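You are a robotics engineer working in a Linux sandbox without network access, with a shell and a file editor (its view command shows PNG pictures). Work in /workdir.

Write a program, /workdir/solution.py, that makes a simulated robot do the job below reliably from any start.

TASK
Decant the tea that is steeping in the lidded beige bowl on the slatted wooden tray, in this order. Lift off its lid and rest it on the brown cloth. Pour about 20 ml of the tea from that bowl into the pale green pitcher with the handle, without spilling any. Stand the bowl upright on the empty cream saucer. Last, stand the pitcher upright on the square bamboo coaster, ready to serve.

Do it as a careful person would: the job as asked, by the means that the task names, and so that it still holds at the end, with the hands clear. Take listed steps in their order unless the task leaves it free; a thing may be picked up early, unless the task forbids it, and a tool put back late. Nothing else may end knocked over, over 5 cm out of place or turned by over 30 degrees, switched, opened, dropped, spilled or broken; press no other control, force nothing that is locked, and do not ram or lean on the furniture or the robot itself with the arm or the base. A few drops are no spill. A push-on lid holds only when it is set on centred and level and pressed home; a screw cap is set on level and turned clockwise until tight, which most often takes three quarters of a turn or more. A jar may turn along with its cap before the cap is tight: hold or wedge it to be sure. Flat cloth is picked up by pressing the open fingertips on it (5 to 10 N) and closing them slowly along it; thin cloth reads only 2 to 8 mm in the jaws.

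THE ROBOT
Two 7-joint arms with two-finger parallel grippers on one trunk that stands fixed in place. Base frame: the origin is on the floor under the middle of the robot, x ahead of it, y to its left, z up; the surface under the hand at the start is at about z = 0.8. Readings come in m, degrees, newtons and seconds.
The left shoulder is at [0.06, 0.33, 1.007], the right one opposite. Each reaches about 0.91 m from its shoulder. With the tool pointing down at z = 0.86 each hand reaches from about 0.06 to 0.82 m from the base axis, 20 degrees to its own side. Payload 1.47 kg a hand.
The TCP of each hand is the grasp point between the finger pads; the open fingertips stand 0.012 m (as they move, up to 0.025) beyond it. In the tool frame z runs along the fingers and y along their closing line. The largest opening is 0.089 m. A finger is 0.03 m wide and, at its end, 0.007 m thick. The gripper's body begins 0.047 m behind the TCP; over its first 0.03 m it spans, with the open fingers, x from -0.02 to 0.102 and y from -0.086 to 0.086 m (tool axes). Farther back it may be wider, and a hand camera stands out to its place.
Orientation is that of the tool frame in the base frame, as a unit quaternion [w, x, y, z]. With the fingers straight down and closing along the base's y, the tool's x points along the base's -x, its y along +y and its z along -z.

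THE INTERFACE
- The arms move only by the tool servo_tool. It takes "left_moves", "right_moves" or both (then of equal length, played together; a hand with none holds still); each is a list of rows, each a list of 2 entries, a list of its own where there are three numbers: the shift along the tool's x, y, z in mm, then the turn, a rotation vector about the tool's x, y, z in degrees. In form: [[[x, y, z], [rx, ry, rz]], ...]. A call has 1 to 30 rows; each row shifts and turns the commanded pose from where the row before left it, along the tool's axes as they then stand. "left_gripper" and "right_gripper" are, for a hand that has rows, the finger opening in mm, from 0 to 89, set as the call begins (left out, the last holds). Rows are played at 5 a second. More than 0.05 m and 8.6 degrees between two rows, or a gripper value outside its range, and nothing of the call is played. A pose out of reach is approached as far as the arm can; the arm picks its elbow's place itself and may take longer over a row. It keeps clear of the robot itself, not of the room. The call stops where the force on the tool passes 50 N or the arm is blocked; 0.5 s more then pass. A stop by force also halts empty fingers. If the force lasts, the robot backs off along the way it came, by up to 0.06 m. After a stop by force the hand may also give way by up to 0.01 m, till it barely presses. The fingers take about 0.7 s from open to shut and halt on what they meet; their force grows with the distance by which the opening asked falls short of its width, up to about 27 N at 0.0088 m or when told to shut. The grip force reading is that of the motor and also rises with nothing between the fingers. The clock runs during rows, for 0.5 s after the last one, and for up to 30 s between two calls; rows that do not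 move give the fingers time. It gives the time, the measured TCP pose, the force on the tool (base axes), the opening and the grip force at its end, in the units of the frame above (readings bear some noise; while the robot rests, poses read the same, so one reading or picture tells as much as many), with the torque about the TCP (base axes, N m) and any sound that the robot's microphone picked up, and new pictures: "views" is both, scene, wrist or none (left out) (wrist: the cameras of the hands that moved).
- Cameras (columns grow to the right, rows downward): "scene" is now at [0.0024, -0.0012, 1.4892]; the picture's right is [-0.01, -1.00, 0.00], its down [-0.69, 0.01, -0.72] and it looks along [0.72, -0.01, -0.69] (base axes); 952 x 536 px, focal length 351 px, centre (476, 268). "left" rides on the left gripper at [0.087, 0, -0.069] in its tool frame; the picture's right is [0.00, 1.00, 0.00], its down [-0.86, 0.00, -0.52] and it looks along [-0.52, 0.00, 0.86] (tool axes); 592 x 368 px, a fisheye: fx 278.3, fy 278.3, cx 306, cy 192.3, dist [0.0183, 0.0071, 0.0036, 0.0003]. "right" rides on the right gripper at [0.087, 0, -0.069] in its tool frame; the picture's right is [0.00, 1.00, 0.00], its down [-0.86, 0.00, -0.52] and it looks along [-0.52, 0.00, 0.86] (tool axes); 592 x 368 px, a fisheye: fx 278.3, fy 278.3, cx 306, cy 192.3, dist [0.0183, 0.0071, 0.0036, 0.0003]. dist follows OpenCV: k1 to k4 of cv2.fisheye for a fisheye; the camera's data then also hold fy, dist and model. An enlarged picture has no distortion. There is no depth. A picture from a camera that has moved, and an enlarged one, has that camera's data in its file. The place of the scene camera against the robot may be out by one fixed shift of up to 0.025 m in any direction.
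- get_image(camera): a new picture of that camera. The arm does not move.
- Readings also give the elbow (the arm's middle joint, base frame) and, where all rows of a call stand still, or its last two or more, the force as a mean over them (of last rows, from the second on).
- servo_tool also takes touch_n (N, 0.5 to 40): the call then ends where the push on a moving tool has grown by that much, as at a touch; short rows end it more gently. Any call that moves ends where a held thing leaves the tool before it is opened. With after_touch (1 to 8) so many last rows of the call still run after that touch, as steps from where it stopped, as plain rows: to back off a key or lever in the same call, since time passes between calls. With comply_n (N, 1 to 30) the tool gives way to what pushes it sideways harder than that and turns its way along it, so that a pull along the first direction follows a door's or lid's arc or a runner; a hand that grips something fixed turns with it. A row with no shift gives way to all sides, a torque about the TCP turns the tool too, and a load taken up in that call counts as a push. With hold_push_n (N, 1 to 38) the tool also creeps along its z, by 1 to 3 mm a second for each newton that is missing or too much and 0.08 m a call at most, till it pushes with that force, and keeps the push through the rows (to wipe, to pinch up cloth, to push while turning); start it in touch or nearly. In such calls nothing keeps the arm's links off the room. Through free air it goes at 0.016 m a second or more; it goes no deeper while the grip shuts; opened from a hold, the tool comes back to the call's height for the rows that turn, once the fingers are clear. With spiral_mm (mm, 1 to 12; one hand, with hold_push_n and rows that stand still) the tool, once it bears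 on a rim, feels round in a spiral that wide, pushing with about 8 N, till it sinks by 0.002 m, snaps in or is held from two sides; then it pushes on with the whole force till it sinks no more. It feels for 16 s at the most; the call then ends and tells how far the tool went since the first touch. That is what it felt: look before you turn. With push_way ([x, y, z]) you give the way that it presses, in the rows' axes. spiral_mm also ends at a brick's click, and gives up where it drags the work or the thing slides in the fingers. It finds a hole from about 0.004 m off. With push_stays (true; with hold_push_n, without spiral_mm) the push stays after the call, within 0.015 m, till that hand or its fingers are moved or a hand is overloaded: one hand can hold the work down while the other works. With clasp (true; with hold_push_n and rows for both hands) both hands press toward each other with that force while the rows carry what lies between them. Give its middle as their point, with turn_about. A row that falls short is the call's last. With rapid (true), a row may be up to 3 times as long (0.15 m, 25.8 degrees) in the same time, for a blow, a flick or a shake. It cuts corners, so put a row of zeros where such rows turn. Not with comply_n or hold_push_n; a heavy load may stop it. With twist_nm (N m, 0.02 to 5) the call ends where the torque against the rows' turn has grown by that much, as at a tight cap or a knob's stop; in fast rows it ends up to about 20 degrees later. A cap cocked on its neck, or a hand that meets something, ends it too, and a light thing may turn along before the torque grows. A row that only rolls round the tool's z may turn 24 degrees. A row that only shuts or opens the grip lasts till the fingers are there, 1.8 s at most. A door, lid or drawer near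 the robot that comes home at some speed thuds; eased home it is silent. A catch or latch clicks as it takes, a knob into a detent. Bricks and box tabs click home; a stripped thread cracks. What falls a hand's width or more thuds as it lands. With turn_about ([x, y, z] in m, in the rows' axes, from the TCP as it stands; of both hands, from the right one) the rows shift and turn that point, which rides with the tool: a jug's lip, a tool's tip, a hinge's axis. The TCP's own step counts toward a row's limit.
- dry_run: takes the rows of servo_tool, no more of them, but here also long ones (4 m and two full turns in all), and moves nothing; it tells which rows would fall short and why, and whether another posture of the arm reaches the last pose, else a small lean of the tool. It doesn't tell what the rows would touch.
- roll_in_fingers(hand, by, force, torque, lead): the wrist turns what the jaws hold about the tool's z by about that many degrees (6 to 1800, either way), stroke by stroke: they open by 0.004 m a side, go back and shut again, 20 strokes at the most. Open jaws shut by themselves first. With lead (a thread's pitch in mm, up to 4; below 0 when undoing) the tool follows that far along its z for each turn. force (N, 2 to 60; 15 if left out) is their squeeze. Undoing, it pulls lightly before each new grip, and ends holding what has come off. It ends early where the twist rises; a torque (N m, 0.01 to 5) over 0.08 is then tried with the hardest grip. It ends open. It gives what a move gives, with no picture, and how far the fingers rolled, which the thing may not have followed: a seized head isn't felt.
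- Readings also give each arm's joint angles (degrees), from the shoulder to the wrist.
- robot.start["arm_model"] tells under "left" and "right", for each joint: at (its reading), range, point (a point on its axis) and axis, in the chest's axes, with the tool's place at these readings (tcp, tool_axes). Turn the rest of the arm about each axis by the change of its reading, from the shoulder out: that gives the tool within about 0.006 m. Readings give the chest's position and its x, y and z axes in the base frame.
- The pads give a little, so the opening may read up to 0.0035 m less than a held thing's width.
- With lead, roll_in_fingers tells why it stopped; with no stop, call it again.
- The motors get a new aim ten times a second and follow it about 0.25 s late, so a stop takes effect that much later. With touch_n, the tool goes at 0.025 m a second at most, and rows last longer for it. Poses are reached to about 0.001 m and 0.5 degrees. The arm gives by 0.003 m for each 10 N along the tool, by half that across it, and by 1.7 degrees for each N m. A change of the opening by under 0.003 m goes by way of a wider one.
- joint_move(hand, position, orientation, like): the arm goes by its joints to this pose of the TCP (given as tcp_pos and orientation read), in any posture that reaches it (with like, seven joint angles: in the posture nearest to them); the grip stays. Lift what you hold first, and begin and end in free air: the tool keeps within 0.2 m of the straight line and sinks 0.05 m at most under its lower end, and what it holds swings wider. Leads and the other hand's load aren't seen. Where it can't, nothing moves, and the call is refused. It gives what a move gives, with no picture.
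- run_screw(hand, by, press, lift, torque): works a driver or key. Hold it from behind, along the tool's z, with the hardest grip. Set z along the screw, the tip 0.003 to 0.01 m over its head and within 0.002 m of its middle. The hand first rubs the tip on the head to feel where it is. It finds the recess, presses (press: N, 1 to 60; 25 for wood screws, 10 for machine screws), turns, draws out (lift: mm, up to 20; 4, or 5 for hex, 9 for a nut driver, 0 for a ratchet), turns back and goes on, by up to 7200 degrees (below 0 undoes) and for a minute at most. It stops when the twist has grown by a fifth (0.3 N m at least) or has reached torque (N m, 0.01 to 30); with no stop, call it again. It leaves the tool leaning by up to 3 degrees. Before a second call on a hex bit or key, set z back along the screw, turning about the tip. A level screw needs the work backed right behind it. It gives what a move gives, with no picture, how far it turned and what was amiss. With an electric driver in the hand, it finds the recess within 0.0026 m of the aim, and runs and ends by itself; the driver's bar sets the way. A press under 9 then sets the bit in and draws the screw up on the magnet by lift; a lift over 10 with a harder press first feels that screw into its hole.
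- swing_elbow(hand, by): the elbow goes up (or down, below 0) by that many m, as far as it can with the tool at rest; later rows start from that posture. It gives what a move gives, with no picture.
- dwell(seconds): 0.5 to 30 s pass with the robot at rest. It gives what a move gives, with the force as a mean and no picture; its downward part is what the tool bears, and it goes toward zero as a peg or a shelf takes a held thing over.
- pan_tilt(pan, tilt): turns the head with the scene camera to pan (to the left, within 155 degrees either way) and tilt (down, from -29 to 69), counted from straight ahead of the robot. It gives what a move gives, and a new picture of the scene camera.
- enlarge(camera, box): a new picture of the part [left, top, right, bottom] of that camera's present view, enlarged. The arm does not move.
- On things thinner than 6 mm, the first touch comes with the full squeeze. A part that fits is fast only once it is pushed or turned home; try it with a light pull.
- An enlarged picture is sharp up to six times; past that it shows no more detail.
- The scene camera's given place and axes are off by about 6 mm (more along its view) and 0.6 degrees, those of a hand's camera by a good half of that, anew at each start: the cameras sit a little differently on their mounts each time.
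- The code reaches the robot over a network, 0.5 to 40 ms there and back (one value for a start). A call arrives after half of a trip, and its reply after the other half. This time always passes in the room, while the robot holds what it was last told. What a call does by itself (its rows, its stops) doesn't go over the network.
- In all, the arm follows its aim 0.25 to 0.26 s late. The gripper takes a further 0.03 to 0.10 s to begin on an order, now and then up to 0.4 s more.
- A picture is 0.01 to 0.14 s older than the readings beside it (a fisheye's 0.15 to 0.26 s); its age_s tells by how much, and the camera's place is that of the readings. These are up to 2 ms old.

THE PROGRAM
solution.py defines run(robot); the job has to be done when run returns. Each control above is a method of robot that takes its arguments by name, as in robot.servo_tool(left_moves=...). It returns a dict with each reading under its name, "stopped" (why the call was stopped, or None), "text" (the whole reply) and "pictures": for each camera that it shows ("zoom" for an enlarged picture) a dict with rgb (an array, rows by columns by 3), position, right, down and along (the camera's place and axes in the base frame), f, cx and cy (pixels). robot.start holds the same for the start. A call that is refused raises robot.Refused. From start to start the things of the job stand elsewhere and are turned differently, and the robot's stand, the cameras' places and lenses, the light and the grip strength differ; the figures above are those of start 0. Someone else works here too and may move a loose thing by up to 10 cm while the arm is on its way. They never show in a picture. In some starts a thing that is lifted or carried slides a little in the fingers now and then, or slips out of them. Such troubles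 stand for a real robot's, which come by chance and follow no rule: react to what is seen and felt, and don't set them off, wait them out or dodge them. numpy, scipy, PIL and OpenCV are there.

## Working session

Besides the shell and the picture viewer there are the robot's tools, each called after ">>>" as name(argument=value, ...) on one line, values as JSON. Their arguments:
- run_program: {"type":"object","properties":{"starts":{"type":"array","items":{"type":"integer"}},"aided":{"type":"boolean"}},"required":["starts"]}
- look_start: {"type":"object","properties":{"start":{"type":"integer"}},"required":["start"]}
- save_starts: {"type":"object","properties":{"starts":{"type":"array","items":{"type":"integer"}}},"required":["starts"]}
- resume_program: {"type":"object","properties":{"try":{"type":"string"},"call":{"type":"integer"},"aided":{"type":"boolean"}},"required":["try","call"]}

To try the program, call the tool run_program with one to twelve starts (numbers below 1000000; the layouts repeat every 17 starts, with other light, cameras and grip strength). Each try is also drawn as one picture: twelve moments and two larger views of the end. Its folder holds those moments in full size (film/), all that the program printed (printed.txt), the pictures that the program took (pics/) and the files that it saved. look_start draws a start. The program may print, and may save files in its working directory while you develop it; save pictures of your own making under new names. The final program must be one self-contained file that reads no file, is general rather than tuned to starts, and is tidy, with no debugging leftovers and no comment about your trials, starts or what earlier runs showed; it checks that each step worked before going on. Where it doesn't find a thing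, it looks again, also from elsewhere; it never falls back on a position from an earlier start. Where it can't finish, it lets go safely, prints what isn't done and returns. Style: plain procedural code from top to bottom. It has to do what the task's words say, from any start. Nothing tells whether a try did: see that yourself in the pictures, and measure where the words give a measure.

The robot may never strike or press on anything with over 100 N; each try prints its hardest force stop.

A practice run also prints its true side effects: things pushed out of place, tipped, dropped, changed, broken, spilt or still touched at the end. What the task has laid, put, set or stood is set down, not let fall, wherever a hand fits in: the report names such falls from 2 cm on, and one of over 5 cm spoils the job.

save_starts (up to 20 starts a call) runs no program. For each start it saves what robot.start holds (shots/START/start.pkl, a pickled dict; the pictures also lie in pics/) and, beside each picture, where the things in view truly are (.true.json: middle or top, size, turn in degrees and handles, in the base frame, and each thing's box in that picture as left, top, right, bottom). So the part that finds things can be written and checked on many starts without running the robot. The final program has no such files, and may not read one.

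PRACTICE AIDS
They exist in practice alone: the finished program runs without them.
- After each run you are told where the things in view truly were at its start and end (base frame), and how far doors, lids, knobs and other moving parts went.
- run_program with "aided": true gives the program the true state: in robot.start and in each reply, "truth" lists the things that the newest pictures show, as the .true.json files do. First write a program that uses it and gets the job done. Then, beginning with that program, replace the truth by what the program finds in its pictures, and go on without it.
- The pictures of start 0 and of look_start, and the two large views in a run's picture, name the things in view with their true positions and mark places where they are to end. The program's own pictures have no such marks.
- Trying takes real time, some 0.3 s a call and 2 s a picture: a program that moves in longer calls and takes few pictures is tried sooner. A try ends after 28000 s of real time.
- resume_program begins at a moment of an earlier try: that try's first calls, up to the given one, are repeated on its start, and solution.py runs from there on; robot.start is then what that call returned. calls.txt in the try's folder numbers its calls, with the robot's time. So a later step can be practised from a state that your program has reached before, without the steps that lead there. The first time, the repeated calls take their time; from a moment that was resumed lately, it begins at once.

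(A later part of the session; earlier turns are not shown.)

```bash
cd /workdir; cat src/a_head.py src/b_geom.py src/d_arm.py
```

```text
"""Decant tea: lid onto the cloth, 20 ml into the pitcher, bowl onto the saucer, pitcher onto the coaster.

Lengths are in metres, angles in degrees, volumes in ml; places are in the base frame.
"""
from collections import namedtuple

import cv2
import numpy as np
from scipy.optimize import least_squares
from scipy.spatial.transform import Rotation

UP = np.array([0.0, 0.0, 1.0])
SHOULDER = {"left": np.array([0.06, 0.33]), "right": np.array([0.06, -0.33])}
INWARD = {"left": -1, "right": 1}  # sign of a turn toward the robot's middle
CAMERA_PLACE = np.array([0.087, 0.0, -0.069])  # hand camera, in the tool frame
CAMERA_VIEW = np.array([-0.52, 0.0, 0.854])
FINGER_CORNER = np.array([-0.014, 0.0, 0.023])  # lower corner of the nearly shut fingertips
COUNTER, TRAY = 0.800, 0.850  # heights of the two work surfaces

# Ranges of hue, saturation and lightness, all taken against the grey of the counter.
COLOURS = {
    "grey": ((-181, 181), (-1.0, 0.16), (-0.8, 0.7)),
    "beige": ((8, 30), (0.27, 1.0), (-1.0, 0.6)),
    "wall": ((0, 45), (0.27, 2.0), (-2.5, 0.6)),
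    "cream": ((3, 32), (0.11, 0.42), (0.2, 1.3)),
    "brown": ((10, 36), (0.16, 0.30), (-0.5, 0.35)),
    "green": ((-60, -4), (0.10, 0.7), (-1.0, 1.1)),
    "bamboo": ((18, 42), (0.28, 1.2), (-0.7, 0.7)),
    "red": ((42, 80), (0.55, 3.0), (-2.0, 0.5)),
}
# size is a radius or half a side; height is that of the outline over what the thing stands on;
# insets are the distances inside a round outline at which the colour has to show.
Thing = namedtuple("Thing", "colour outline size height insets least_score")
THINGS = {
    "bowl": Thing("beige", "disc", 0.0460, 0.0555, (0.008,), 0.72),
    "saucer": Thing("cream", "disc", 0.0510, 0.0110, (0.008, 0.018), 0.40),
    "lid": Thing("beige", "disc", 0.0370, 0.0025, (0.008,), 0.40),
    "cup": Thing("green", "disc", 0.0370, 0.0320, (0.005,), 0.50),
    "pitcher": Thing("green", "ring", 0.0360, 0.0730, (0.008,), 0.50),
    "coaster": Thing("bamboo", "square", 0.0425, 0.0070, (), 0.56),
    "cloth": Thing("brown", "square", 0.0820, 0.0040, (), 0.56),
}
# The inside of the bowl: volume of tea, and the depth under the rim and radius of its surface.
TEA_ML = (4, 8, 15, 24, 35, 48, 61)
TEA_DEPTH = (0.0437, 0.0414, 0.0381, 0.0342, 0.0302, 0.0258, 0.0217)
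TEA_RADIUS = (0.0215, 0.0237, 0.0260, 0.0279, 0.0297, 0.0313, 0.0326)
# Openings of the fingers in mm: on the way in, asked on shutting, on a good hold, least with the thing
# between them, on letting go.
Grip = namedtuple("Grip", "before shutting holding least after")
GRIPS = {
    "lid": Grip(38, 10, 20.5, 14, 45),
    "bowl": Grip(89, 70.6, 71.0, 0, 85),  # it hangs by its flaring wall; a squeeze would shoot it out like a pip
    "pitcher": Grip(89, 68, 78.5, 70, 89),
}
SQUEEZE_MM = 10  # how far the fingers are asked to shut past the lid's knob and the pitcher

WANTED_ML = 20.0
POUR_TILT, POUR_LEFT_ML, POUR_ML_PER_DEGREE = 53.2, 15.0, 1.9  # what stays in the tipped bowl
BOWL_HEIGHT, BOWL_RADIUS = THINGS["bowl"].height, THINGS["bowl"].size
LID_SEAT = 0.0075  # the lid's edge, under the bowl's rim
PITCHER_HOLD = 0.035  # height of the TCP over the pitcher's foot, with the pads on its belly
PITCHER_NECK_HOLD, PITCHER_NECK_MM = 0.065, 76.5  # the same once it has slid down, and the opening that tells so
WELL = 0.004  # floor of the saucer and of the coaster, over what they stand on
# Heights at which a load's foot is carried: the bowl's, the lid's and the pitcher's.
CARRY, OVER_CUPS, OVER_COUNTER, OVER_COASTER = TRAY + 0.087, TRAY + 0.042, COUNTER + 0.012, COUNTER + 0.026


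# ---------------------------------------------------------------- geometry

def way(heading):
    return np.array([np.cos(np.radians(heading)), np.sin(np.radians(heading)), 0.0])


def tool_axes(heading, pitch, roll=0.0):
    """Tool frame whose fingers point along heading, pitch below level, with the camera on top or rolled right."""
    c, s = np.cos(np.radians(pitch)), np.sin(np.radians(pitch))
    x, z = s * way(heading) + c * UP, c * way(heading) - s * UP
    return np.column_stack([x, np.cross(z, x), z]) @ Rotation.from_euler("z", roll, degrees=True).as_matrix()


def tipping(up):
    """Rotation that tips the vertical over to up."""
    return Rotation.align_vectors([up], [UP])[0].as_matrix()


def view_pose(target, heading, pitch, distance):
    """Tool pose from which the hand's camera looks straight at target."""
    axes = tool_axes(heading, pitch)
    return target - axes @ (CAMERA_PLACE + distance * CAMERA_VIEW), axes


def roll_for(load, tilt):
    """Roll of the hand that tips its load to the right till it leans by tilt in all."""
    (x, y, z), pitch = load["up"], np.radians(load["pitch"])
    cosine = (np.cos(np.radians(tilt)) + z * np.sin(pitch)) / (np.cos(pitch) * np.hypot(x, y))
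    return np.degrees(np.arccos(min(cosine, 1)) - np.arctan2(y, x))


def carrying(load, foot, heading, tilt=0.0):
    """Tool pose that brings the load's foot to the given place."""
    axes = tool_axes(heading, load["pitch"], roll_for(load, tilt) if tilt else 0)
    return foot - axes @ load["foot"], axes


def bearing(hand, place):
    dx, dy = place[:2] - SHOULDER[hand]
    return np.degrees(np.arctan2(dy, dx))


def apart(a, b):
    """Level distance between two places."""
    return np.linalg.norm(np.asarray(a)[:2] - np.asarray(b)[:2])


def unit(vectors):
    return vectors / np.linalg.norm(vectors, axis=-1, keepdims=True)


def at_height(place, z):
    return np.array([place[0], place[1], z])


def spokes(count, axis=UP):
    """Unit vectors all round an axis."""
    u = unit(np.cross([0.0, 1.0, 0.0], axis))
    angles = np.linspace(0, 2 * np.pi, count, endpoint=False)[:, None]
    return np.cos(angles) * u + np.sin(angles) * np.cross(axis, u)


# ---------------------------------------------------------------- moving

def pose(job, hand):
    w, x, y, z = job["now"][hand + "_orientation"]
    return np.array(job["now"][hand + "_tcp_pos"]), Rotation.from_quat([x, y, z, w]).as_matrix()


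def turn_between(axes, other):
    return Rotation.from_matrix(axes.T @ other).as_rotvec(degrees=True)


def miss(job, hand, place, axes):
    """How far the hand is from a pose, in units of what counts as having reached it."""
    reached, reached_axes = pose(job, hand)
    return max(np.linalg.norm(reached - place) / 0.006, np.linalg.norm(turn_between(reached_axes, axes)) / 2.5)


def servo(job, hand, rows, **options):
    """Play the rows and make sure that a load is still held firmly. Returns why they were stopped, or None."""
    job["now"] = job["robot"].servo_tool(**{hand + "_moves": rows}, **options)
    stopped = job["now"]["stopped"]
    if job["load"][hand]:
        check_load(job, hand)
    return stopped


def play(job, hand, poses, **options):
    """Lead the hand through these poses. True if the touch asked for ended the way."""
    rows, (place, axes) = [], pose(job, hand)
    for next_place, next_axes in poses:
        rows.append([(axes.T @ (next_place - place) * 1000).tolist(), turn_between(axes, next_axes).tolist()])
        place, axes = next_place, next_axes
    for first in range(0, len(rows), 30):
        stopped = servo(job, hand, rows[first:first + 30], **options)
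        if stopped and "left the tool" in stopped:  # but it has been caught again: go on from here
            nearest = np.argmin([miss(job, hand, *aim) for aim in poses])
            return play(job, hand, poses[nearest:], **options)
        if stopped and "touch_n" in options:
            return True
        if stopped:
            raise RuntimeError(stopped)
    if miss(job, hand, place, axes) > 1:
        raise RuntimeError(f"the {hand} hand fell short of its aim")
    return False


def move(job, hand, place, axes, speed=0.13, spin=30, **options):
    """Straight, eased move that ends at rest."""
    start, start_axes = pose(job, hand)
    turn = turn_between(start_axes, axes)
    count = int(np.ceil(5 * max(np.linalg.norm(place - start) / speed, np.linalg.norm(turn) / spin, 0.2)))
    shares = np.cumsum([1 / 3, 2 / 3] + [1] * (count - 1) + [2 / 3, 1 / 3, 0]) / (count + 1)
    return play(job, hand, [(start + k * (place - start),
                             start_axes @ Rotation.from_rotvec(k * turn, degrees=True).as_matrix())
                            for k in shares], **options)


def shift(job, hand, by, **options):
    place, axes = pose(job, hand)
    return move(job, hand, place + by, axes, **options)


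def rest(job, hand, rows):
    play(job, hand, [pose(job, hand)] * rows)


def travel(job, hand, place, axes):
    """Take the empty hand by its joints to a pose in free air, with the elbow up."""
    x, y, z, w = Rotation.from_matrix(axes).as_quat().tolist()
    job["now"] = job["robot"].joint_move(hand=hand, position=place.tolist(), orientation=[w, x, y, z],
                                         like=[INWARD[hand] * float(bearing(hand, place)), 0, 0, 110, 0, 40, 0])
    if job["now"]["stopped"]:
        raise RuntimeError(job["now"]["stopped"])


def rise(job, hand):
    """Lift the empty hand clear of everything on the counter."""
    short = 1.03 - pose(job, hand)[0][2]
    if short > 0.01:
        shift(job, hand, short * UP)


def park(job, hand):
    rise(job, hand)
    travel(job, hand, np.array([0.47, 1.15 * SHOULDER[hand][1], 1.22]), tool_axes(0, 45))


def handier(left_place, right_reach, right_place, left_reach):
    """The right hand, unless the left place is beyond it and the right place is within the left's reach."""
    beyond = apart(left_place, SHOULDER["right"]) > right_reach
    return "left" if beyond and apart(right_place, SHOULDER["left"]) < left_reach else "right"


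# ---------------------------------------------------------------- holding

def opening(job, hand):
    return job["now"][hand + "_width"] * 1000


def set_fingers(job, hand, width, lift=0.0):
    place, axes = pose(job, hand)
    play(job, hand, [(place + lift * UP, axes)] * 3, **{hand + "_gripper": float(width)})


def over_tray(job, place):
    return cv2.pointPolygonTest(job["tray"], place[:2].tolist(), False) > 0


def lose_load(job, hand):
    """Note that the load is gone, and expect it under the hand."""
    load, job["load"][hand] = job["load"][hand], None
    place, axes = pose(job, hand)
    foot = place + axes @ load["foot"]
    ground = TRAY if over_tray(job, foot) else COUNTER
    job["place"][load["name"]] = at_height(foot, ground + THINGS[load["name"]].height)
    raise RuntimeError(f"the {load['name']} is not in the fingers")


def check_load(job, hand):
    """Tell from the opening of the fingers whether their load has slid or is gone, and keep up the squeeze."""
    load = job["load"][hand]
    name, width = load["name"], opening(job, hand)
    if width < GRIPS[name].least:
        lose_load(job, hand)
    if name == "pitcher" and width < PITCHER_NECK_MM:
        load["foot"][2] = PITCHER_NECK_HOLD
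    if name != "bowl" and width < load["asked"] + SQUEEZE_MM - 1.5:
        load["asked"] = width - SQUEEZE_MM
        servo(job, hand, [[[0, 0, 0], [0, 0, 0]]] * 2, **{hand + "_gripper": load["asked"]})


def take(job, hand, name, foot, place, heading, pitch, up=UP):
    """Feel the way in to the given tool pose and shut the fingers on the thing at foot, whose axis is up."""
    grip, axes = GRIPS[name], tipping(up) @ tool_axes(heading, pitch)
    if move(job, hand, place, axes, speed=0.02, touch_n=3, **{hand + "_gripper": grip.before}):
        if np.linalg.norm(pose(job, hand)[0] - place) > 0.005:
            raise RuntimeError(f"the fingers met something on their way to the {name}")
        set_fingers(job, hand, grip.before, 0.003)
    set_fingers(job, hand, grip.shutting)
    if abs(opening(job, hand) - grip.holding) > 5:
        raise RuntimeError(f"the fingers have no good hold of the {name}")
    place, axes = pose(job, hand)
    job["load"][hand] = {"name": name, "foot": axes.T @ (foot - place), "up": axes.T @ up, "pitch": pitch,
                         "home": (foot, heading), "asked": grip.shutting}
    check_load(job, hand)


def glide(job, hand, place, axes):
    """Carry the pitcher slowly along, and halt as soon as it bears on anything."""
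    if move(job, hand, place, axes, speed=0.025, touch_n=1):
        raise RuntimeError("the pitcher has slid down or met something")


def cradle(foot, heading):
    """Place and pitch of the hand with the standing bowl low between its fingers, just clear of tray or saucer."""
    height, pitch = (0.028, 24) if foot[2] > TRAY + WELL / 2 else (0.0228, 27)
    return foot + height * UP - 0.013 * way(heading), pitch


def lower_bowl(job, foot, heading):
    """Bring the bowl down at foot, then ease the fingers and sink them further till it stands free."""
    load, axes = job["load"]["right"], tool_axes(heading, 24)
    move(job, "right", *carrying(load, at_height(foot, CARRY), heading))
    move(job, "right", foot + 0.025 * UP - axes @ load["foot"], axes, speed=0.05, spin=20)
    watch_bowl(job)
    place = at_height(foot - axes @ load["foot"], foot[2] + 0.027)
    move(job, "right", at_height(place, pose(job, "right")[0][2] - 0.008), axes, speed=0.02)
    for _ in range(3):
        touched = move(job, "right", place, axes, speed=0.007, touch_n=2)
        job["load"]["right"] = None
        set_fingers(job, "right", min(opening(job, "right") + 3.5, 85))
        if not touched or pose(job, "right")[0][2] < place[2] + 0.002:
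            return
        place = at_height(cradle(foot, heading)[0], place[2])  # room for a leaning bowl to right itself


def set_down(job, hand, foot, heading):
    """Lower the load till it stands at foot, let go and draw the fingers back."""
    load = job["load"][hand]
    if load["name"] == "bowl":
        lower_bowl(job, foot, heading)
    else:
        move(job, hand, *carrying(load, foot + 0.025 * UP, heading), speed=0.06)
        if not move(job, hand, *carrying(load, foot - 0.012 * UP, heading), speed=0.007, touch_n=1.5):
            raise RuntimeError(f"the {load['name']} found nothing to stand on")
    job["load"][hand] = None
    job["place"][load["name"]] = foot + THINGS[load["name"]].height * UP
    set_fingers(job, hand, min(opening(job, hand) + 3.5, 89), 0.001)
    draw_back(job, hand, GRIPS[load["name"]].after)


def draw_back(job, hand, width):
    set_fingers(job, hand, width, 0.001)
    shift(job, hand, -0.07 * pose(job, hand)[1][:, 2], speed=0.05)


def let_go(job):
    """Put a held lid or bowl back, stand a held pitcher where it is, and take both hands out of the way."""
    for hand, load in job["load"].items():
        place, axes = pose(job, hand)
        if load:
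            forward = axes @ tool_axes(0, load["pitch"])[0]
            heading = np.degrees(np.arctan2(forward[1], forward[0]))
            foot = at_height(place + axes @ load["foot"], COUNTER)
            if load["name"] != "pitcher":
                move(job, hand, *carrying(load, at_height(foot, CARRY), heading), speed=0.05)
                foot, heading = load["home"]
                move(job, hand, *carrying(load, at_height(foot, CARRY), heading))
            set_down(job, hand, foot, heading)
        elif place[2] < 1.0:
            draw_back(job, hand, GRIPS["lid"].before if opening(job, hand) < 50 else 89)  # no wider than needed
        park(job, hand)


# ---------------------------------------------------------------- looking

def picture(job, camera, box=None):
    """A new picture, with the camera's mounting error taken out and the hand and its load masked."""
    if box:
        raw = job["robot"].enlarge(camera=camera, box=box)["pictures"]["zoom"]
    else:
        raw = job["robot"].get_image(camera=camera)["pictures"][camera]
    place, axes = (None, np.eye(3)) if camera == "scene" else pose(job, camera)
    pic = remount(prepare(raw, axes), job["mount"][camera])
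    if camera not in job["grey"]:
        job["grey"][camera] = counter_grey(pic)
    pic["tone"] -= job["grey"][camera]
    pic["tone"] -= exposure(pic)
    if camera == "scene":
        return pic
    load = job["load"][camera]
    if load:
        if load["name"] == "bowl":
            pic["bowl in view"] = follow_bowl(pic, load, place, axes)
        if load["name"] == "pitcher":  # its handle and spout
            pic["hidden"] |= cv2.dilate(has_colour(pic["tone"], "green").astype(np.uint8), np.ones((7, 7)))
        hide_round(pic, load["name"], place + axes @ load["foot"], axes @ load["up"])
    half = job["now"][camera + "_width"] / 2
    finger = np.array([[x, half + y, z] for x in (-0.017, 0.017)
                       for y, z in ((0, 0.022), (0.012, 0.022), (0, -0.047), (0.04, -0.047))])
    for side in (-1, 1):
        hide(pic, place + finger * [1, side, 1] @ axes.T)
    return pic


def follow_bowl(pic, load, place, axes):
    """Update how the bowl hangs in the fingers from its rim; False if no rim shows there."""
    rim, up = place + axes @ (load["foot"] + BOWL_HEIGHT * load["up"]), axes @ load["up"]

    def slid(middle, axis):
        return np.linalg.norm(middle - rim) > 0.004 or axis @ up < np.cos(np.radians(3.5))

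    middle, axis, share = fit_free_rim(pic, "bowl", rim, up)
    if share < 0.45 or slid(middle, axis):
        fits = [fit_free_rim(pic, "bowl", rim + axes @ [x, 0, z], up)
                for x in (-0.008, 0, 0.008) for z in (-0.008, 0, 0.008, 0.016, 0.024)]
        middle, axis, share = max(fits, key=lambda fit: fit[2])
        if share < 0.57 or np.linalg.norm(middle - rim) > 0.035:
            return False
    if slid(middle, axis) or axis[2] > np.cos(np.radians(20)):  # tea at the lip of a tipped bowl blurs its rim
        load["up"], load["foot"] = axes.T @ axis, axes.T @ (middle - BOWL_HEIGHT * axis - place)
        lean = np.degrees(np.arcsin(-load["up"][2]))
        load["pitch"] = np.clip(0.55 * lean, 0, 15)  # bowl nearly level, and no slope down to the fingertips
    return True


def watch_bowl(job, box=None):
    """A picture that shows the bowl in the fingers."""
    for _ in range(3):
        pic = picture(job, "right", box)
        if pic["bowl in view"]:
            return pic
        rest(job, "right", 3)
    lose_load(job, "right")


def locate(job, pic, name, near, reach):
    """Find a thing in a picture; the lid is not to be mistaken for the other things of its colour."""
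    shun = [job["place"][other] for other in ("bowl", "coaster") if name == "lid"]
    return find(pic, name, near, reach, job["tray"], shun)


def search(job, names):
    """Find things with the head's camera, turning it this way and that until all are seen."""
    missing = job["missing"] = list(names)
    for pan, tilt in (0, 52), (-25, 50), (25, 50), (0, 38):
        if not np.allclose(job["now"]["head pan, tilt"], (pan, tilt), atol=1):
            job["now"] = job["robot"].pan_tilt(pan=pan, tilt=tilt)
        pic = picture(job, "scene")
        if job["tray"] is None:
            job["tray"] = tray_outline(pic)
        for name in missing.copy() if job["tray"] is not None else ():
            first_height = (TRAY if name in ("bowl", "saucer") else COUNTER) + THINGS[name].height
            height = job["place"][name][2] if name in job["place"] else first_height
            found = locate(job, pic, name, np.array([0.5, 0.0, height]), 0.7)
            if found is not None:
                job["place"][name] = found
                missing.remove(name)
        if not missing:
            return
    raise RuntimeError("can't see the " + " or the ".join(missing))


def search_again(job):
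    """Look once more for what the head could not see, now that no arm is in the way."""
    if job["missing"]:
        search(job, job["missing"])


def sight(job, hand, name, view, tolerance=0.015, go=move):
    """Take up the pose view(place of the thing) and look, until it is seen where it was expected."""
    for _ in range(6):
        expected = job["place"][name]
        go(job, hand, *view(expected))
        pic = picture(job, hand)
        found = locate(job, pic, name, expected, 0.13)
        if found is None:
            search(job, [name])
            continue
        job["place"][name] = found
        if apart(found, expected) < tolerance:
            return pic
    raise RuntimeError(f"can't get a steady view of the {name}")


def go_over(job, hand, name):
    """Bring the empty hand over a thing and look straight down on it."""
    def view(place):
        return view_pose(place, bearing(hand, place), 58, 0.25)
    rise(job, hand)
    travel(job, hand, *view(job["place"][name]))
    return sight(job, hand, name, view)


def calibrate(job, hand):
    """Work out how the hand's camera sits on its mount from four views of the bowl's rim."""
    pic = go_over(job, hand, "bowl")
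    views = [(pic, fit_level_rim(pic, "bowl", job["place"]["bowl"], np.eye(3)))]
    for turn, pitch in (50, 30), (10, 65), (-35, 45):
        pic = sight(job, hand, "bowl",
                    lambda rim: view_pose(rim, bearing(hand, rim) + INWARD[hand] * turn, pitch, 0.21))
        views.append((pic, fit_level_rim(pic, "bowl", job["place"]["bowl"], np.eye(3))))

    def direction_and_range(pic, point):
        return np.append(project(pic, point) / 0.5, np.linalg.norm(point - pic["position"]) / 0.001)

    def residuals(x):
        """Misses of the views, and the mounting error itself, each in units of its usual size."""
        misses = [direction_and_range(remount(pic, x[:6]), job["place"]["bowl"] + [*x[6:], 0])
                  - direction_and_range(pic, seen) for pic, seen in views]
        return np.concatenate(misses + [x[:3] / 0.004, x[3:6] / 0.007])

    fit = least_squares(residuals, np.zeros(8), x_scale=0.001)
    if abs(fit.fun).max() > 6:
        raise RuntimeError("the views of the bowl disagree")
    job["mount"][hand], job["place"]["bowl"] = fit.x[:6], job["place"]["bowl"] + [*fit.x[6:], 0]


def check_stands(job, pic, name, base, tolerance):
    """Make sure that the thing just seen is on its base, and that the base doesn't show somewhere else."""
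    hide_round(pic, name, job["place"][name] - THINGS[name].height * UP, UP)
    found = locate(job, pic, base, job["place"][base], 0.13)
    if found is not None:
        job["place"][base] = found
    if apart(job["place"][name], job["place"][base]) > tolerance:
        raise RuntimeError(f"the {name} is not in the middle of the {base}")
```

```bash
cd /workdir; cat src/e_steps.py
```

```text
# ---------------------------------------------------------------- the steps

def look_round(job):
    """Find everything, and bring the head's camera into line with the right hand's."""
    for hand in SHOULDER:
        park(job, hand)
        picture(job, hand)
    search(job, ["bowl", "cloth", "pitcher", "coaster"])
    seen_by_head = job["place"]["bowl"]
    calibrate(job, "right")
    error = job["place"]["bowl"] - seen_by_head
    if np.linalg.norm(error) < 0.06:
        job["mount"]["scene"][:3] += error
        job["tray"] += error[:2].astype(np.float32)
        for name in "cloth", "pitcher", "coaster":
            job["place"][name] = job["place"][name] + error


def sidelong(hand, place):
    """Heading for the lid: a near place is met from the side, so that the wrist never stands straight."""
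    return bearing(hand, place) + INWARD[hand] * np.interp(apart(place, SHOULDER[hand]), (0.6, 0.72), (35, 0))


def survey_lid(job, hand):
    """Middle and axis of the edge of a lid that has got away."""
    for look in range(3):
        if look == 2:
            park(job, hand)
            search(job, ["lid"])
        target = at_height(job["place"]["lid"], TRAY + 0.03)
        place, axes = view_pose(target, bearing(hand, target), 58, 0.21)
        rise(job, hand)
        travel(job, hand, place, axes)
        pics = []
        for aside in 0, -0.06, 0.06:
            move(job, hand, place + aside * axes[:, 1], axes, **{hand + "_gripper": 89})
            pics.append(picture(job, hand))
        job["place"]["lid"], up, score = find_fallen_lid(pics, target, job["place"]["bowl"])
        if score > 0.45:
            return job["place"]["lid"], up
    raise RuntimeError("can't make out the knob of the lid")


def lift_lid(job, hand):
    """Take the lid by its knob, off the bowl or from wherever it has come to lie, and lift it a little."""
    if "lid" in job["place"]:
        edge, up = survey_lid(job, hand)
        foot = edge - THINGS["lid"].height * up
        downhill = np.degrees(np.arctan2(up[1], up[0]))  # along it, neither finger is lower than the other
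        heading = downhill if up[2] < 0.9 and abs(downhill - bearing(hand, foot)) < 115 else sidelong(hand, foot)
    else:
        if pose(job, hand)[0][2] > 1.15:
            go_over(job, hand, "bowl")
        sight(job, hand, "bowl", lambda rim: (rim + 0.09 * UP, tool_axes(bearing(hand, rim), 50)))
        foot, up = job["place"]["bowl"] - LID_SEAT * UP, UP
        heading = bearing(hand, foot)
    lean = np.degrees(np.arcsin(up @ way(heading)))
    pitch = np.interp(lean, (-20, 0, 30, 60), (70, 50, 50, 25))  # against the lid; the hand points well down
    axes = tipping(up) @ tool_axes(heading, pitch)
    place = foot + 0.014 * up - axes @ FINGER_CORNER
    move(job, hand, place + 0.04 * UP, axes, **{hand + "_gripper": GRIPS["lid"].before})
    take(job, hand, "lid", foot, place, heading, pitch, up)
    shift(job, hand, max(OVER_CUPS - foot[2], 0.027 + 0.04 * np.linalg.norm(up[:2])) * UP, speed=0.05)


def rest_lid(job):
    hand = handier(job["place"]["cloth"], 0.81, job["place"]["bowl"], 0.80)
    if hand == "left":
        park(job, "right")
    if not job["mount"][hand].any():
        calibrate(job, hand)
    lift_lid(job, hand)

    def before(cloth):
        heading = sidelong(hand, cloth)
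        return carrying(job["load"][hand], at_height(cloth - 0.09 * way(heading), OVER_CUPS), heading)
    sight(job, hand, "cloth", before, 0.03)
    cloth = job["place"]["cloth"]
    heading = sidelong(hand, cloth)
    spot = cloth - np.clip(apart(cloth, SHOULDER[hand]) - 0.82, 0, 0.04) * way(heading)
    set_down(job, hand, spot, heading)

    pic = sight(job, hand, "lid", lambda lid: view_pose(lid, heading, 50, 0.24))
    check_stands(job, pic, "lid", "cloth", 0.05)
    if hand == "left":
        park(job, hand)


def free_heading(job, pic):
    """Heading from which the open fingers best clear the cups and the saucer beside the bowl."""
    foot = job["place"]["bowl"] - BOWL_HEIGHT * UP
    neighbours = []
    for name in "cup", "cup", "saucer":
        found = find(pic, name, at_height(foot, TRAY + THINGS[name].height), 0.16, job["tray"],
                     [place for place, _ in neighbours])
        if found is not None:
            neighbours.append((found, THINGS[name].size + 0.001))
            job["place"][name] = found
    fingers = np.array([[x, y, z] for x in (-0.015, 0, 0.015) for y in (-0.0515, 0.0515)
                        for z in np.linspace(-0.045, 0.012, 20)])
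    easiest = bearing("right", foot) + 55

    def merit(heading):
        place, pitch = cradle(foot, heading)
        points = place + fingers @ tool_axes(heading, pitch).T
        gaps = [np.hypot(np.maximum(np.linalg.norm((points - rim)[:, :2], axis=1) - radius, 0),
                         np.maximum(points[:, 2] - rim[2], 0)).min() for rim, radius in neighbours]
        return min(gaps + [0.008]) - 0.00005 * abs(heading - easiest)
    return max(easiest + np.arange(-90, 32, 2), key=merit)


def lift_bowl(job):
    """Shut the fingers loosely round the bowl and lift it, so that it hangs between them."""
    heading = free_heading(job, go_over(job, "right", "bowl"))

    def before(rim, up=0.0):
        place, pitch = cradle(rim - BOWL_HEIGHT * UP, heading)
        axes = tool_axes(heading, pitch)
        return place - 0.075 * axes[:, 2] + up * UP, axes
    rim = job["place"]["bowl"]
    move(job, "right", *before(rim, 0.06))
    sight(job, "right", "bowl", before)
    if apart(job["place"]["bowl"], rim) > 0.008:
        raise RuntimeError("the bowl has been moved")
    foot = job["place"]["bowl"] - BOWL_HEIGHT * UP
    place, pitch = cradle(foot, heading)
    take(job, "right", "bowl", foot, place, heading, pitch)
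    move(job, "right", place + 0.045 * UP, tool_axes(heading, pitch / 2), speed=0.03)
    watch_bowl(job)
    move(job, "right", *carrying(job["load"]["right"], at_height(foot, CARRY), heading), speed=0.05)


def measure_tea(job):
    """Hold the bowl level, let the tea come to rest and tell how much it is."""
    load = job["load"]["right"]
    for _ in range(3):
        place, axes = pose(job, "right")
        move(job, "right", place + 0.005 * UP, tipping(axes @ load["up"]).T @ axes, spin=10)
        rest(job, "right", 4)
        pic = watch_bowl(job, [156, 110, 456, 368])
        place, axes = pose(job, "right")
        up = axes @ load["up"]
        volume = tea_volume(pic, place + axes @ load["foot"] + BOWL_HEIGHT * up, up)
        if volume is not None and up[2] > np.cos(np.radians(4)):
            return volume
    raise RuntimeError("can't make out the level of the tea")


def pouring_pose(job, rim, tilt, back=0.0, aside=0.006):
    """Tool pose with the bowl tipped to the right by tilt, and its lip over the pitcher's rim or off to a side."""
    load = job["load"]["right"]
    heading = bearing("right", rim) + np.interp(apart(rim, SHOULDER["right"]), (0.25, 0.45, 0.7), (85, 68, 55))
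    downhill = tool_axes(heading, load["pitch"], roll_for(load, 48)).T @ -UP
    outward = downhill - (downhill @ load["up"]) * load["up"]
    lip = load["foot"] + BOWL_HEIGHT * load["up"] + BOWL_RADIUS * unit(outward)
    place = rim - back * way(heading) + aside * way(heading + 90) + np.interp(tilt, (0, 38), (0.12, 0.042)) * UP
    axes = tool_axes(heading, load["pitch"], roll_for(load, tilt))
    return place - axes @ lip, axes


def tip_bowl(job, steepest):
    """Tip the bowl over the pitcher in stages, watching how it hangs; returns the tilt that it reached."""
    rim = job["place"]["pitcher"]
    for tilt in 38, steepest - 7, steepest - 3, steepest:
        move(job, "right", *pouring_pose(job, rim, tilt), spin=5)
        if tilt == steepest:
            rest(job, "right", 12)
        watch_bowl(job)
    reached = np.degrees(np.arccos(pose(job, "right")[1][2] @ job["load"]["right"]["up"]))
    move(job, "right", *pouring_pose(job, rim, 32), spin=15)
    rest(job, "right", 3)
    return reached


def pour_tea(job):
    def level_beside():
        move(job, "right", *pouring_pose(job, job["place"]["pitcher"], 0, 0.04, 0.04), spin=20)
        return measure_tea(job)

    lift_bowl(job)
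    left = level_beside()
    keep = job.setdefault("tea at first", left) - WANTED_ML
    job.setdefault("tilt", POUR_TILT - (keep - POUR_LEFT_ML) / POUR_ML_PER_DEGREE)
    for _ in range(4):
        if left < keep + 2.5:
            break
        sight(job, "right", "pitcher", lambda rim: pouring_pose(job, rim, 26, 0.04, 0.04))
        sight(job, "right", "pitcher", lambda rim: pouring_pose(job, rim, 32), 0.005)
        reached = tip_bowl(job, job["tilt"])
        left = level_beside()
        job["tilt"] = reached + min((left - keep) / POUR_ML_PER_DEGREE, 8)
    print(f"Poured {job['tea at first'] - left:.0f} ml.")
    if abs(left - keep) > 5:
        raise RuntimeError(f"that is not about {WANTED_ML:.0f} ml")


def stand_bowl(job):
    if not job["load"]["right"]:
        lift_bowl(job)
    if "saucer" not in job["place"]:
        search(job, ["saucer"])

    def beside(saucer, tilt=30):
        """The rolled hand's camera sees past the bowl."""
        heading = bearing("right", saucer) + 50
        foot = at_height(saucer - 0.07 * way(heading) + 0.12 * way(heading + 90), CARRY + 0.015)
        return carrying(job["load"]["right"], foot, heading, tilt)
    move(job, "right", *beside(job["place"]["saucer"], 0))
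    sight(job, "right", "saucer", beside)
    saucer = job["place"]["saucer"]
    heading = bearing("right", saucer) + 50
    set_down(job, "right", at_height(saucer, TRAY + WELL), heading)

    pic = sight(job, "right", "bowl", lambda rim: view_pose(rim, heading, 20, 0.16))
    if fit_free_rim(pic, "bowl", job["place"]["bowl"], UP)[1][2] < np.cos(np.radians(8)):
        raise RuntimeError("the bowl does not stand upright")
    check_stands(job, pic, "bowl", "saucer", 0.01)


def stand_pitcher(job):
    hand = handier(job["place"]["pitcher"], 0.65, job["place"]["coaster"], 0.70)
    if hand == "left":
        park(job, "right")
    handle = handle_heading(go_over(job, hand, "pitcher"), job["place"]["pitcher"])
    if handle is None:
        raise RuntimeError("can't see the pitcher's handle")
    rim = job["place"]["pitcher"]
    offset = np.clip((handle - bearing(hand, rim) + 90) % 180 - 90, -65, 65)
    heading = bearing(hand, rim) + offset
    axes = tool_axes(heading, 90)
    move(job, hand, rim + 0.08 * UP, axes, **{hand + "_gripper": 89})
    sight(job, hand, "pitcher", lambda seen: (seen + 0.04 * UP, axes))
    if apart(job["place"]["pitcher"], rim) > 0.012:
        raise RuntimeError("the pitcher has been moved")
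    rim = job["place"]["pitcher"]
    foot = rim - THINGS["pitcher"].height * UP
    take(job, hand, "pitcher", foot, foot + PITCHER_HOLD * UP, heading, 90)
    load = job["load"][hand]

    def facing(coaster):
        """Sideways where the reach allows, so that the handle points past the tray."""
        aside = np.interp(apart(coaster, SHOULDER[hand]), (0.55, 0.68), (85, 0))
        return bearing(hand, coaster) + np.copysign(aside, offset)

    def over(coaster, back=0.055):
        return carrying(load, at_height(coaster - back * way(facing(coaster)), OVER_COASTER), facing(coaster))

    coaster = job["place"]["coaster"]
    if apart(foot, coaster) > 0.13:
        move(job, hand, *carrying(load, at_height(foot, OVER_COUNTER), heading), speed=0.05)
        foot, heading = coaster + (foot - coaster) * 0.11 / apart(foot, coaster), facing(coaster)
        glide(job, hand, *carrying(load, at_height(foot, OVER_COUNTER), heading))
    move(job, hand, *carrying(load, at_height(foot, OVER_COASTER), heading), speed=0.05)
    sight(job, hand, "coaster", over, go=glide)
    coaster = job["place"]["coaster"]
    glide(job, hand, *over(coaster, 0))
    set_down(job, hand, at_height(coaster, COUNTER + WELL), facing(coaster))

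    axes = pose(job, hand)[1]
    pic = sight(job, hand, "pitcher", lambda seen: (seen + 0.09 * UP, axes))
    check_stands(job, pic, "pitcher", "coaster", 0.012)
    park(job, hand)


def attempt(job, action):
    """Carry out an action; False, with the reason printed, if it failed."""
    try:
        action(job)
        return True
    except (RuntimeError, job["robot"].Refused) as trouble:
        print(f"{action.__name__}: {trouble}")
        return False


def run(robot):
    job = {"robot": robot, "now": robot.start, "place": {}, "missing": [], "tray": None, "grey": {},
           "mount": {camera: np.zeros(6) for camera in ("scene", "left", "right")},
           "load": {"right": None, "left": None}}
    steps = [(look_round, "finding the things"), (rest_lid, "lid on the cloth"),
             (pour_tea, "tea in the pitcher"), (stand_bowl, "bowl on the saucer"),
             (stand_pitcher, "pitcher on the coaster")]
    for index, (step, _) in enumerate(steps):
        for _ in range(6):
            if attempt(job, step):
                break
            if attempt(job, let_go) or attempt(job, let_go):
                attempt(job, search_again)
        else:
            print("Not done: " + ", ".join(what for _, what in steps[index:]) + ".")
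            return
    print("The tea is decanted and ready to serve.")
```

```bash
cd /workdir; cat dev/wrap.py; echo ------; cat dev/exp16.py; echo ------; cat dev/exp17.py; tail -30 runs/072_start306/calls.txt | cut -c1-200; ls runs/072_start306 | head -30
```

```text
# ======== development wrapper (logging only)
import pickle, builtins, traceback, time
_D = {"T": {}, "n": 0, "clock": 0, "q": None, "job": None, "pic": None}
_TN = {'bowl':'gaiwan bowl','saucer':'gaiwan saucer','pitcher':'tea pitcher','coaster':'bamboo coaster','cloth':'tea cloth','lid':'gaiwan lid'}
def _log(*a, show=False):
    with open('log.txt', 'a') as f: builtins.print('%.1f' % _D["clock"], *a, file=f)
    if show: builtins.print('%.0f' % _D["clock"], *a)
def print(*a): _log(*a, show=True)
def _r(x, k=1000, d=1): return (np.round(np.asarray(x, float) * k, d) + 0).tolist()
def _true(n):
    t = _D["T"].get(_TN.get(n))
    if t is None: return None
    c = np.array(t['centre'])
    return c - 0.0135 * way(t['yaw']) if n == 'pitcher' else c
class _Proxy:
    def __init__(s, robot): s.r = robot; s.start = robot.start; s.Refused = robot.Refused; s.note(robot.start)
    def note(s, r):
        job = _D["job"]; held = {l["name"]: h for h, l in job["load"].items() if l} if job else {}
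        for t in r.get('truth', []):
            n = {v: k for k, v in _TN.items()}.get(t['name'])
            if not n:
                o = _D.setdefault('O', {}).setdefault(t['name'], [])
                if all(np.linalg.norm(np.subtract(c, t['centre'])) > 0.005 for c in o):
                    if len(o) > (t['name'] in ('tea cup',)): _log('OTHER', t['name'], o[-1], t['centre'])
                    o.append(t['centre'])
                continue
            o = _D["T"].get(t['name']); _D["T"][t['name']] = t
            if n in held:
                p, R = pose({'now': r if 'right_tcp_pos' in r else job['now']}, held[n]); q = R.T @ (t['centre'] - p)
                _log('     held', n, _r(q, d=0), t['tilt'], t['yaw'])
                if _D["q"] and _D["q"][0] == n and np.linalg.norm(q - _D["q"][1]) > 0.0027: _log('SLID', n, _r(_D["q"][1], d=0), _r(q, d=0), t['tilt'], show=True)
                _D["q"] = (n, q); _D["held " + n] = True
            elif _D.pop("held " + n, None): _D["q"] = None; _log('     now at', n, t['centre'], t['tilt'])
            elif o and np.linalg.norm(np.subtract(o['centre'], t['centre'])) > 0.0035: _log('MOVED', n, o['centre'], t['centre'], t.get('tilt'), show=True)
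    def __getattr__(s, name):
        def call(**k):
            r = getattr(s.r, name)(**k); _D["clock"] = r.get('clock', _D["clock"])
            where = '/'.join(f.name for f in traceback.extract_stack()[:-1] if f.name in globals() and f.name not in ('run', '_run', 'attempt', 'play', 'move', 'servo'))
            h = k.get('hand') or ('left' if 'left_moves' in k else 'right')
            if name in ('servo_tool', 'joint_move'):
                _log(where, h[0], _r(r[h + '_tcp_pos']), _r(r[h + '_joint angles'], 1, 0), r[h + '_force'], r[h + '_width'], r[h + '_gripper_force'], [r[x] for x in r if 'sound' in x or 'hear' in x] or '', (r['stopped'] or '')[:150])
                if r['stopped'] and 'as was asked' not in r['stopped']: _log('STOP', where, r['stopped'][:200], show=True)
            s.note(r)
            if name in ('get_image', 'enlarge'):
                _D["n"] += 1; z = dict(r['pictures']['zoom' if name == 'enlarge' else k['camera']]); job = _D["job"]
                z.update(cam=k['camera'], read={a: b for a, b in job["now"].items() if a not in ('pictures', 'text', 'truth')}, truth=dict(_D["T"]), job=pickle.loads(pickle.dumps({a: b for a, b in job.items() if a not in ('robot', 'now')})))
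                z['rgb'] = cv2.imencode('.png', z['rgb'])[1]
                pickle.dump(z, open('%02d_%s.pkl' % (_D["n"], where.split('/')[0]), 'wb')); _log('   picture', _D["n"], where, k['camera'])
            return r
        return call
_attempt, _find, _follow, _tea, _handle, _run, _calibrate = attempt, find, follow_bowl, tea_volume, handle_heading, run, calibrate
def attempt(job, action): _D["job"] = job; _log('=====', action.__name__); return _attempt(job, action)
def find(pic, name, *a):
    p = _find(pic, name, *a); t = _true(name)
    _log('   find', name, None if p is None else _r(p), 'score %.2f' % _D.get('score', 0), 'err', None if p is None or t is None else _r((p - t)[:2])); return p
def follow_bowl(pic, load, place, axes):
    ok = _follow(pic, load, place, axes); up = axes @ load["up"]; t = _true('bowl')
    _log('   follow', ok, _r(load["foot"]), 'tilt %.1f side %.1f fwd %.1f' % (np.degrees(np.arccos(min(1, up[2]))), np.degrees(load["up"][1]), np.degrees(load["up"][2])), 'err', None if t is None else _r(place + axes @ load["foot"] + 0.028 * up - t)); return ok
def tea_volume(*a): v = _tea(*a); _log('   tea', v); return v
def handle_heading(*a): v = _handle(*a); _log('   handle', v, _D["T"].get('tea pitcher', {}).get('yaw')); return v
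def calibrate(job, hand):
    _calibrate(job, hand); t = _true('bowl'); _log('   mount', _r(job["mount"][hand][:3]), _r(job["mount"][hand][3:], 57.3, 2), 'err', None if t is None else _r((job["place"]["bowl"] - t)[:2]))
_measure = measure_tea
def measure_tea(job):
    v = _measure(job)
    if WEIGH:
        w = [job['robot'].dwell(seconds=30)['right_mean force'][2] for _ in range(WEIGH)]
        _log('tea', v, 'g %.1f +- %.1f' % (-np.mean(w) / 0.00981, np.std(w) / 0.00981 / len(w) ** .5), show=True)
    return v
WEIGH = 0
def run(robot): _run(_Proxy(robot))
------


# ======== experiment: the bowl is set down off the saucer's middle
import glob
OFFS = [(0, 0)]
_sd = set_down; _o = {"off": None}
def set_down(job, hand, foot, heading):
    if _o["off"]:
        foot = foot + _o["off"][0] / 1000 * way(heading) + _o["off"][1] / 1000 * way(heading + 90)
    return _sd(job, hand, foot, heading)
def _run(robot):
    zs = [pickle.load(open(f, "rb")) for f in glob.glob("/workdir/runs/0[56][15]_*/*_stand_bowl.pkl")]
    z = min(zs, key=lambda z: np.linalg.norm(np.subtract(z["read"]["right_tcp_pos"], robot.start["right_tcp_pos"])) + abs(z["read"]["clock"] - robot.start["clock"]) / 300)
    job = dict(z["job"], robot=robot, now=robot.start); job.setdefault("missing", [])
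    _D["T"].update(z["truth"])
    for off in OFFS:
        _o["off"] = off
        ok = attempt(job, stand_bowl); b, s = _D["T"]["gaiwan bowl"], _D["T"]["gaiwan saucer"]
        print("OFF", off, ok, _r(np.subtract(b["centre"], s["centre"]), d=0), b["tilt"], s["centre"])
        attempt(job, let_go)
------

def run(robot):
    job = {"robot": robot, "now": robot.start, "place": {}, "load": {"right": None, "left": None}}
    def T(): return [t for t in job["now"]["truth"] if t["name"] == "tea pitcher"][0]
    def state(tag):
        p, R = pose(job, "right"); t = T(); q = R.T @ (t["centre"] - 0.0135 * way(t["yaw"]) - p) * 1000
        print(tag, job["now"]["clock"], (p * 1000).round(), "(%.0f %.0f %.0f t%.0f w%.1f)" % (*q, t["tilt"], opening(job, "right")), job["now"]["right_force"], (job["now"]["stopped"] or "")[:140])
    def grip():
        set_fingers(job, "right", 89); t = T(); R = tool_axes(100, 90)
        move(job, "right", at_height(t["centre"] - 0.0135 * way(t["yaw"]), 0.835), R, speed=0.03); set_fingers(job, "right", 68)
        shift(job, "right", 0.012 * UP, speed=0.03)
    for n, d, turn in (0.6, [-0.1, 0.1, 0], -60), (0.8, [0.05, 0.15, 0], -80), (1.0, [0, -0.2, 0], 20), (0.8, [0, 0.01, 0], -90):
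        grip(); p, R = pose(job, "right")
        move(job, "right", p + d, tool_axes(100 + turn, 90), speed=0.025, touch_n=n); state("plain %.1f" % n)
    for n in 0.8, 1.0, 1.3:
        grip(); p, R = pose(job, "right")
        move(job, "right", p + [0, 0.03, 0], R, speed=0.025, touch_n=n, right_gripper=84); state("loose %.1f" % n)
79 137.3 s servo_tool
80 138.6 s servo_tool
81 141.5 s servo_tool
82 143.1 s servo_tool
83 143.1 s get_image
84 145.4 s servo_tool
85 147.8 s joint_move
86 149.4 s servo_tool
87 149.4 s get_image
88 153.2 s servo_tool
89 154.9 s servo_tool
90 154.9 s get_image
91 160.3 s servo_tool
92 161.7 s servo_tool
93 163.4 s servo_tool
94 169.3 s servo_tool
95 171.1 s servo_tool
96 177.6 s servo_tool
97 179.6 s servo_tool
98 179.6 s get_image
99 183.4 s servo_tool
100 185.0 s servo_tool
101 189.9 s servo_tool
102 191.0 s servo_tool
103 192.2 s servo_tool
104 194.9 s servo_tool
105 196.8 s servo_tool
106 196.8 s get_image
107 198.9 s servo_tool
108 201.1 s joint_move
01_look_round.pkl
02_look_round.pkl
03_look_round.pkl
04_look_round.pkl
05_look_round.pkl
06_look_round.pkl
07_look_round.pkl
08_look_round.pkl
09_rest_lid.pkl
10_rest_lid.pkl
11_rest_lid.pkl
12_pour_tea.pkl
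13_pour_tea.pkl
14_pour_tea.pkl
15_pour_tea.pkl
16_pour_tea.pkl
17_pour_tea.pkl
18_pour_tea.pkl
19_pour_tea.pkl
20_pour_tea.pkl
21_pour_tea.pkl
22_pour_tea.pkl
23_pour_tea.pkl
24_stand_bowl.pkl
25_stand_bowl.pkl
26_stand_bowl.pkl
27_stand_pitcher.pkl
28_stand_pitcher.pkl
29_stand_pitcher.pkl
30_stand_pitcher.pkl
```

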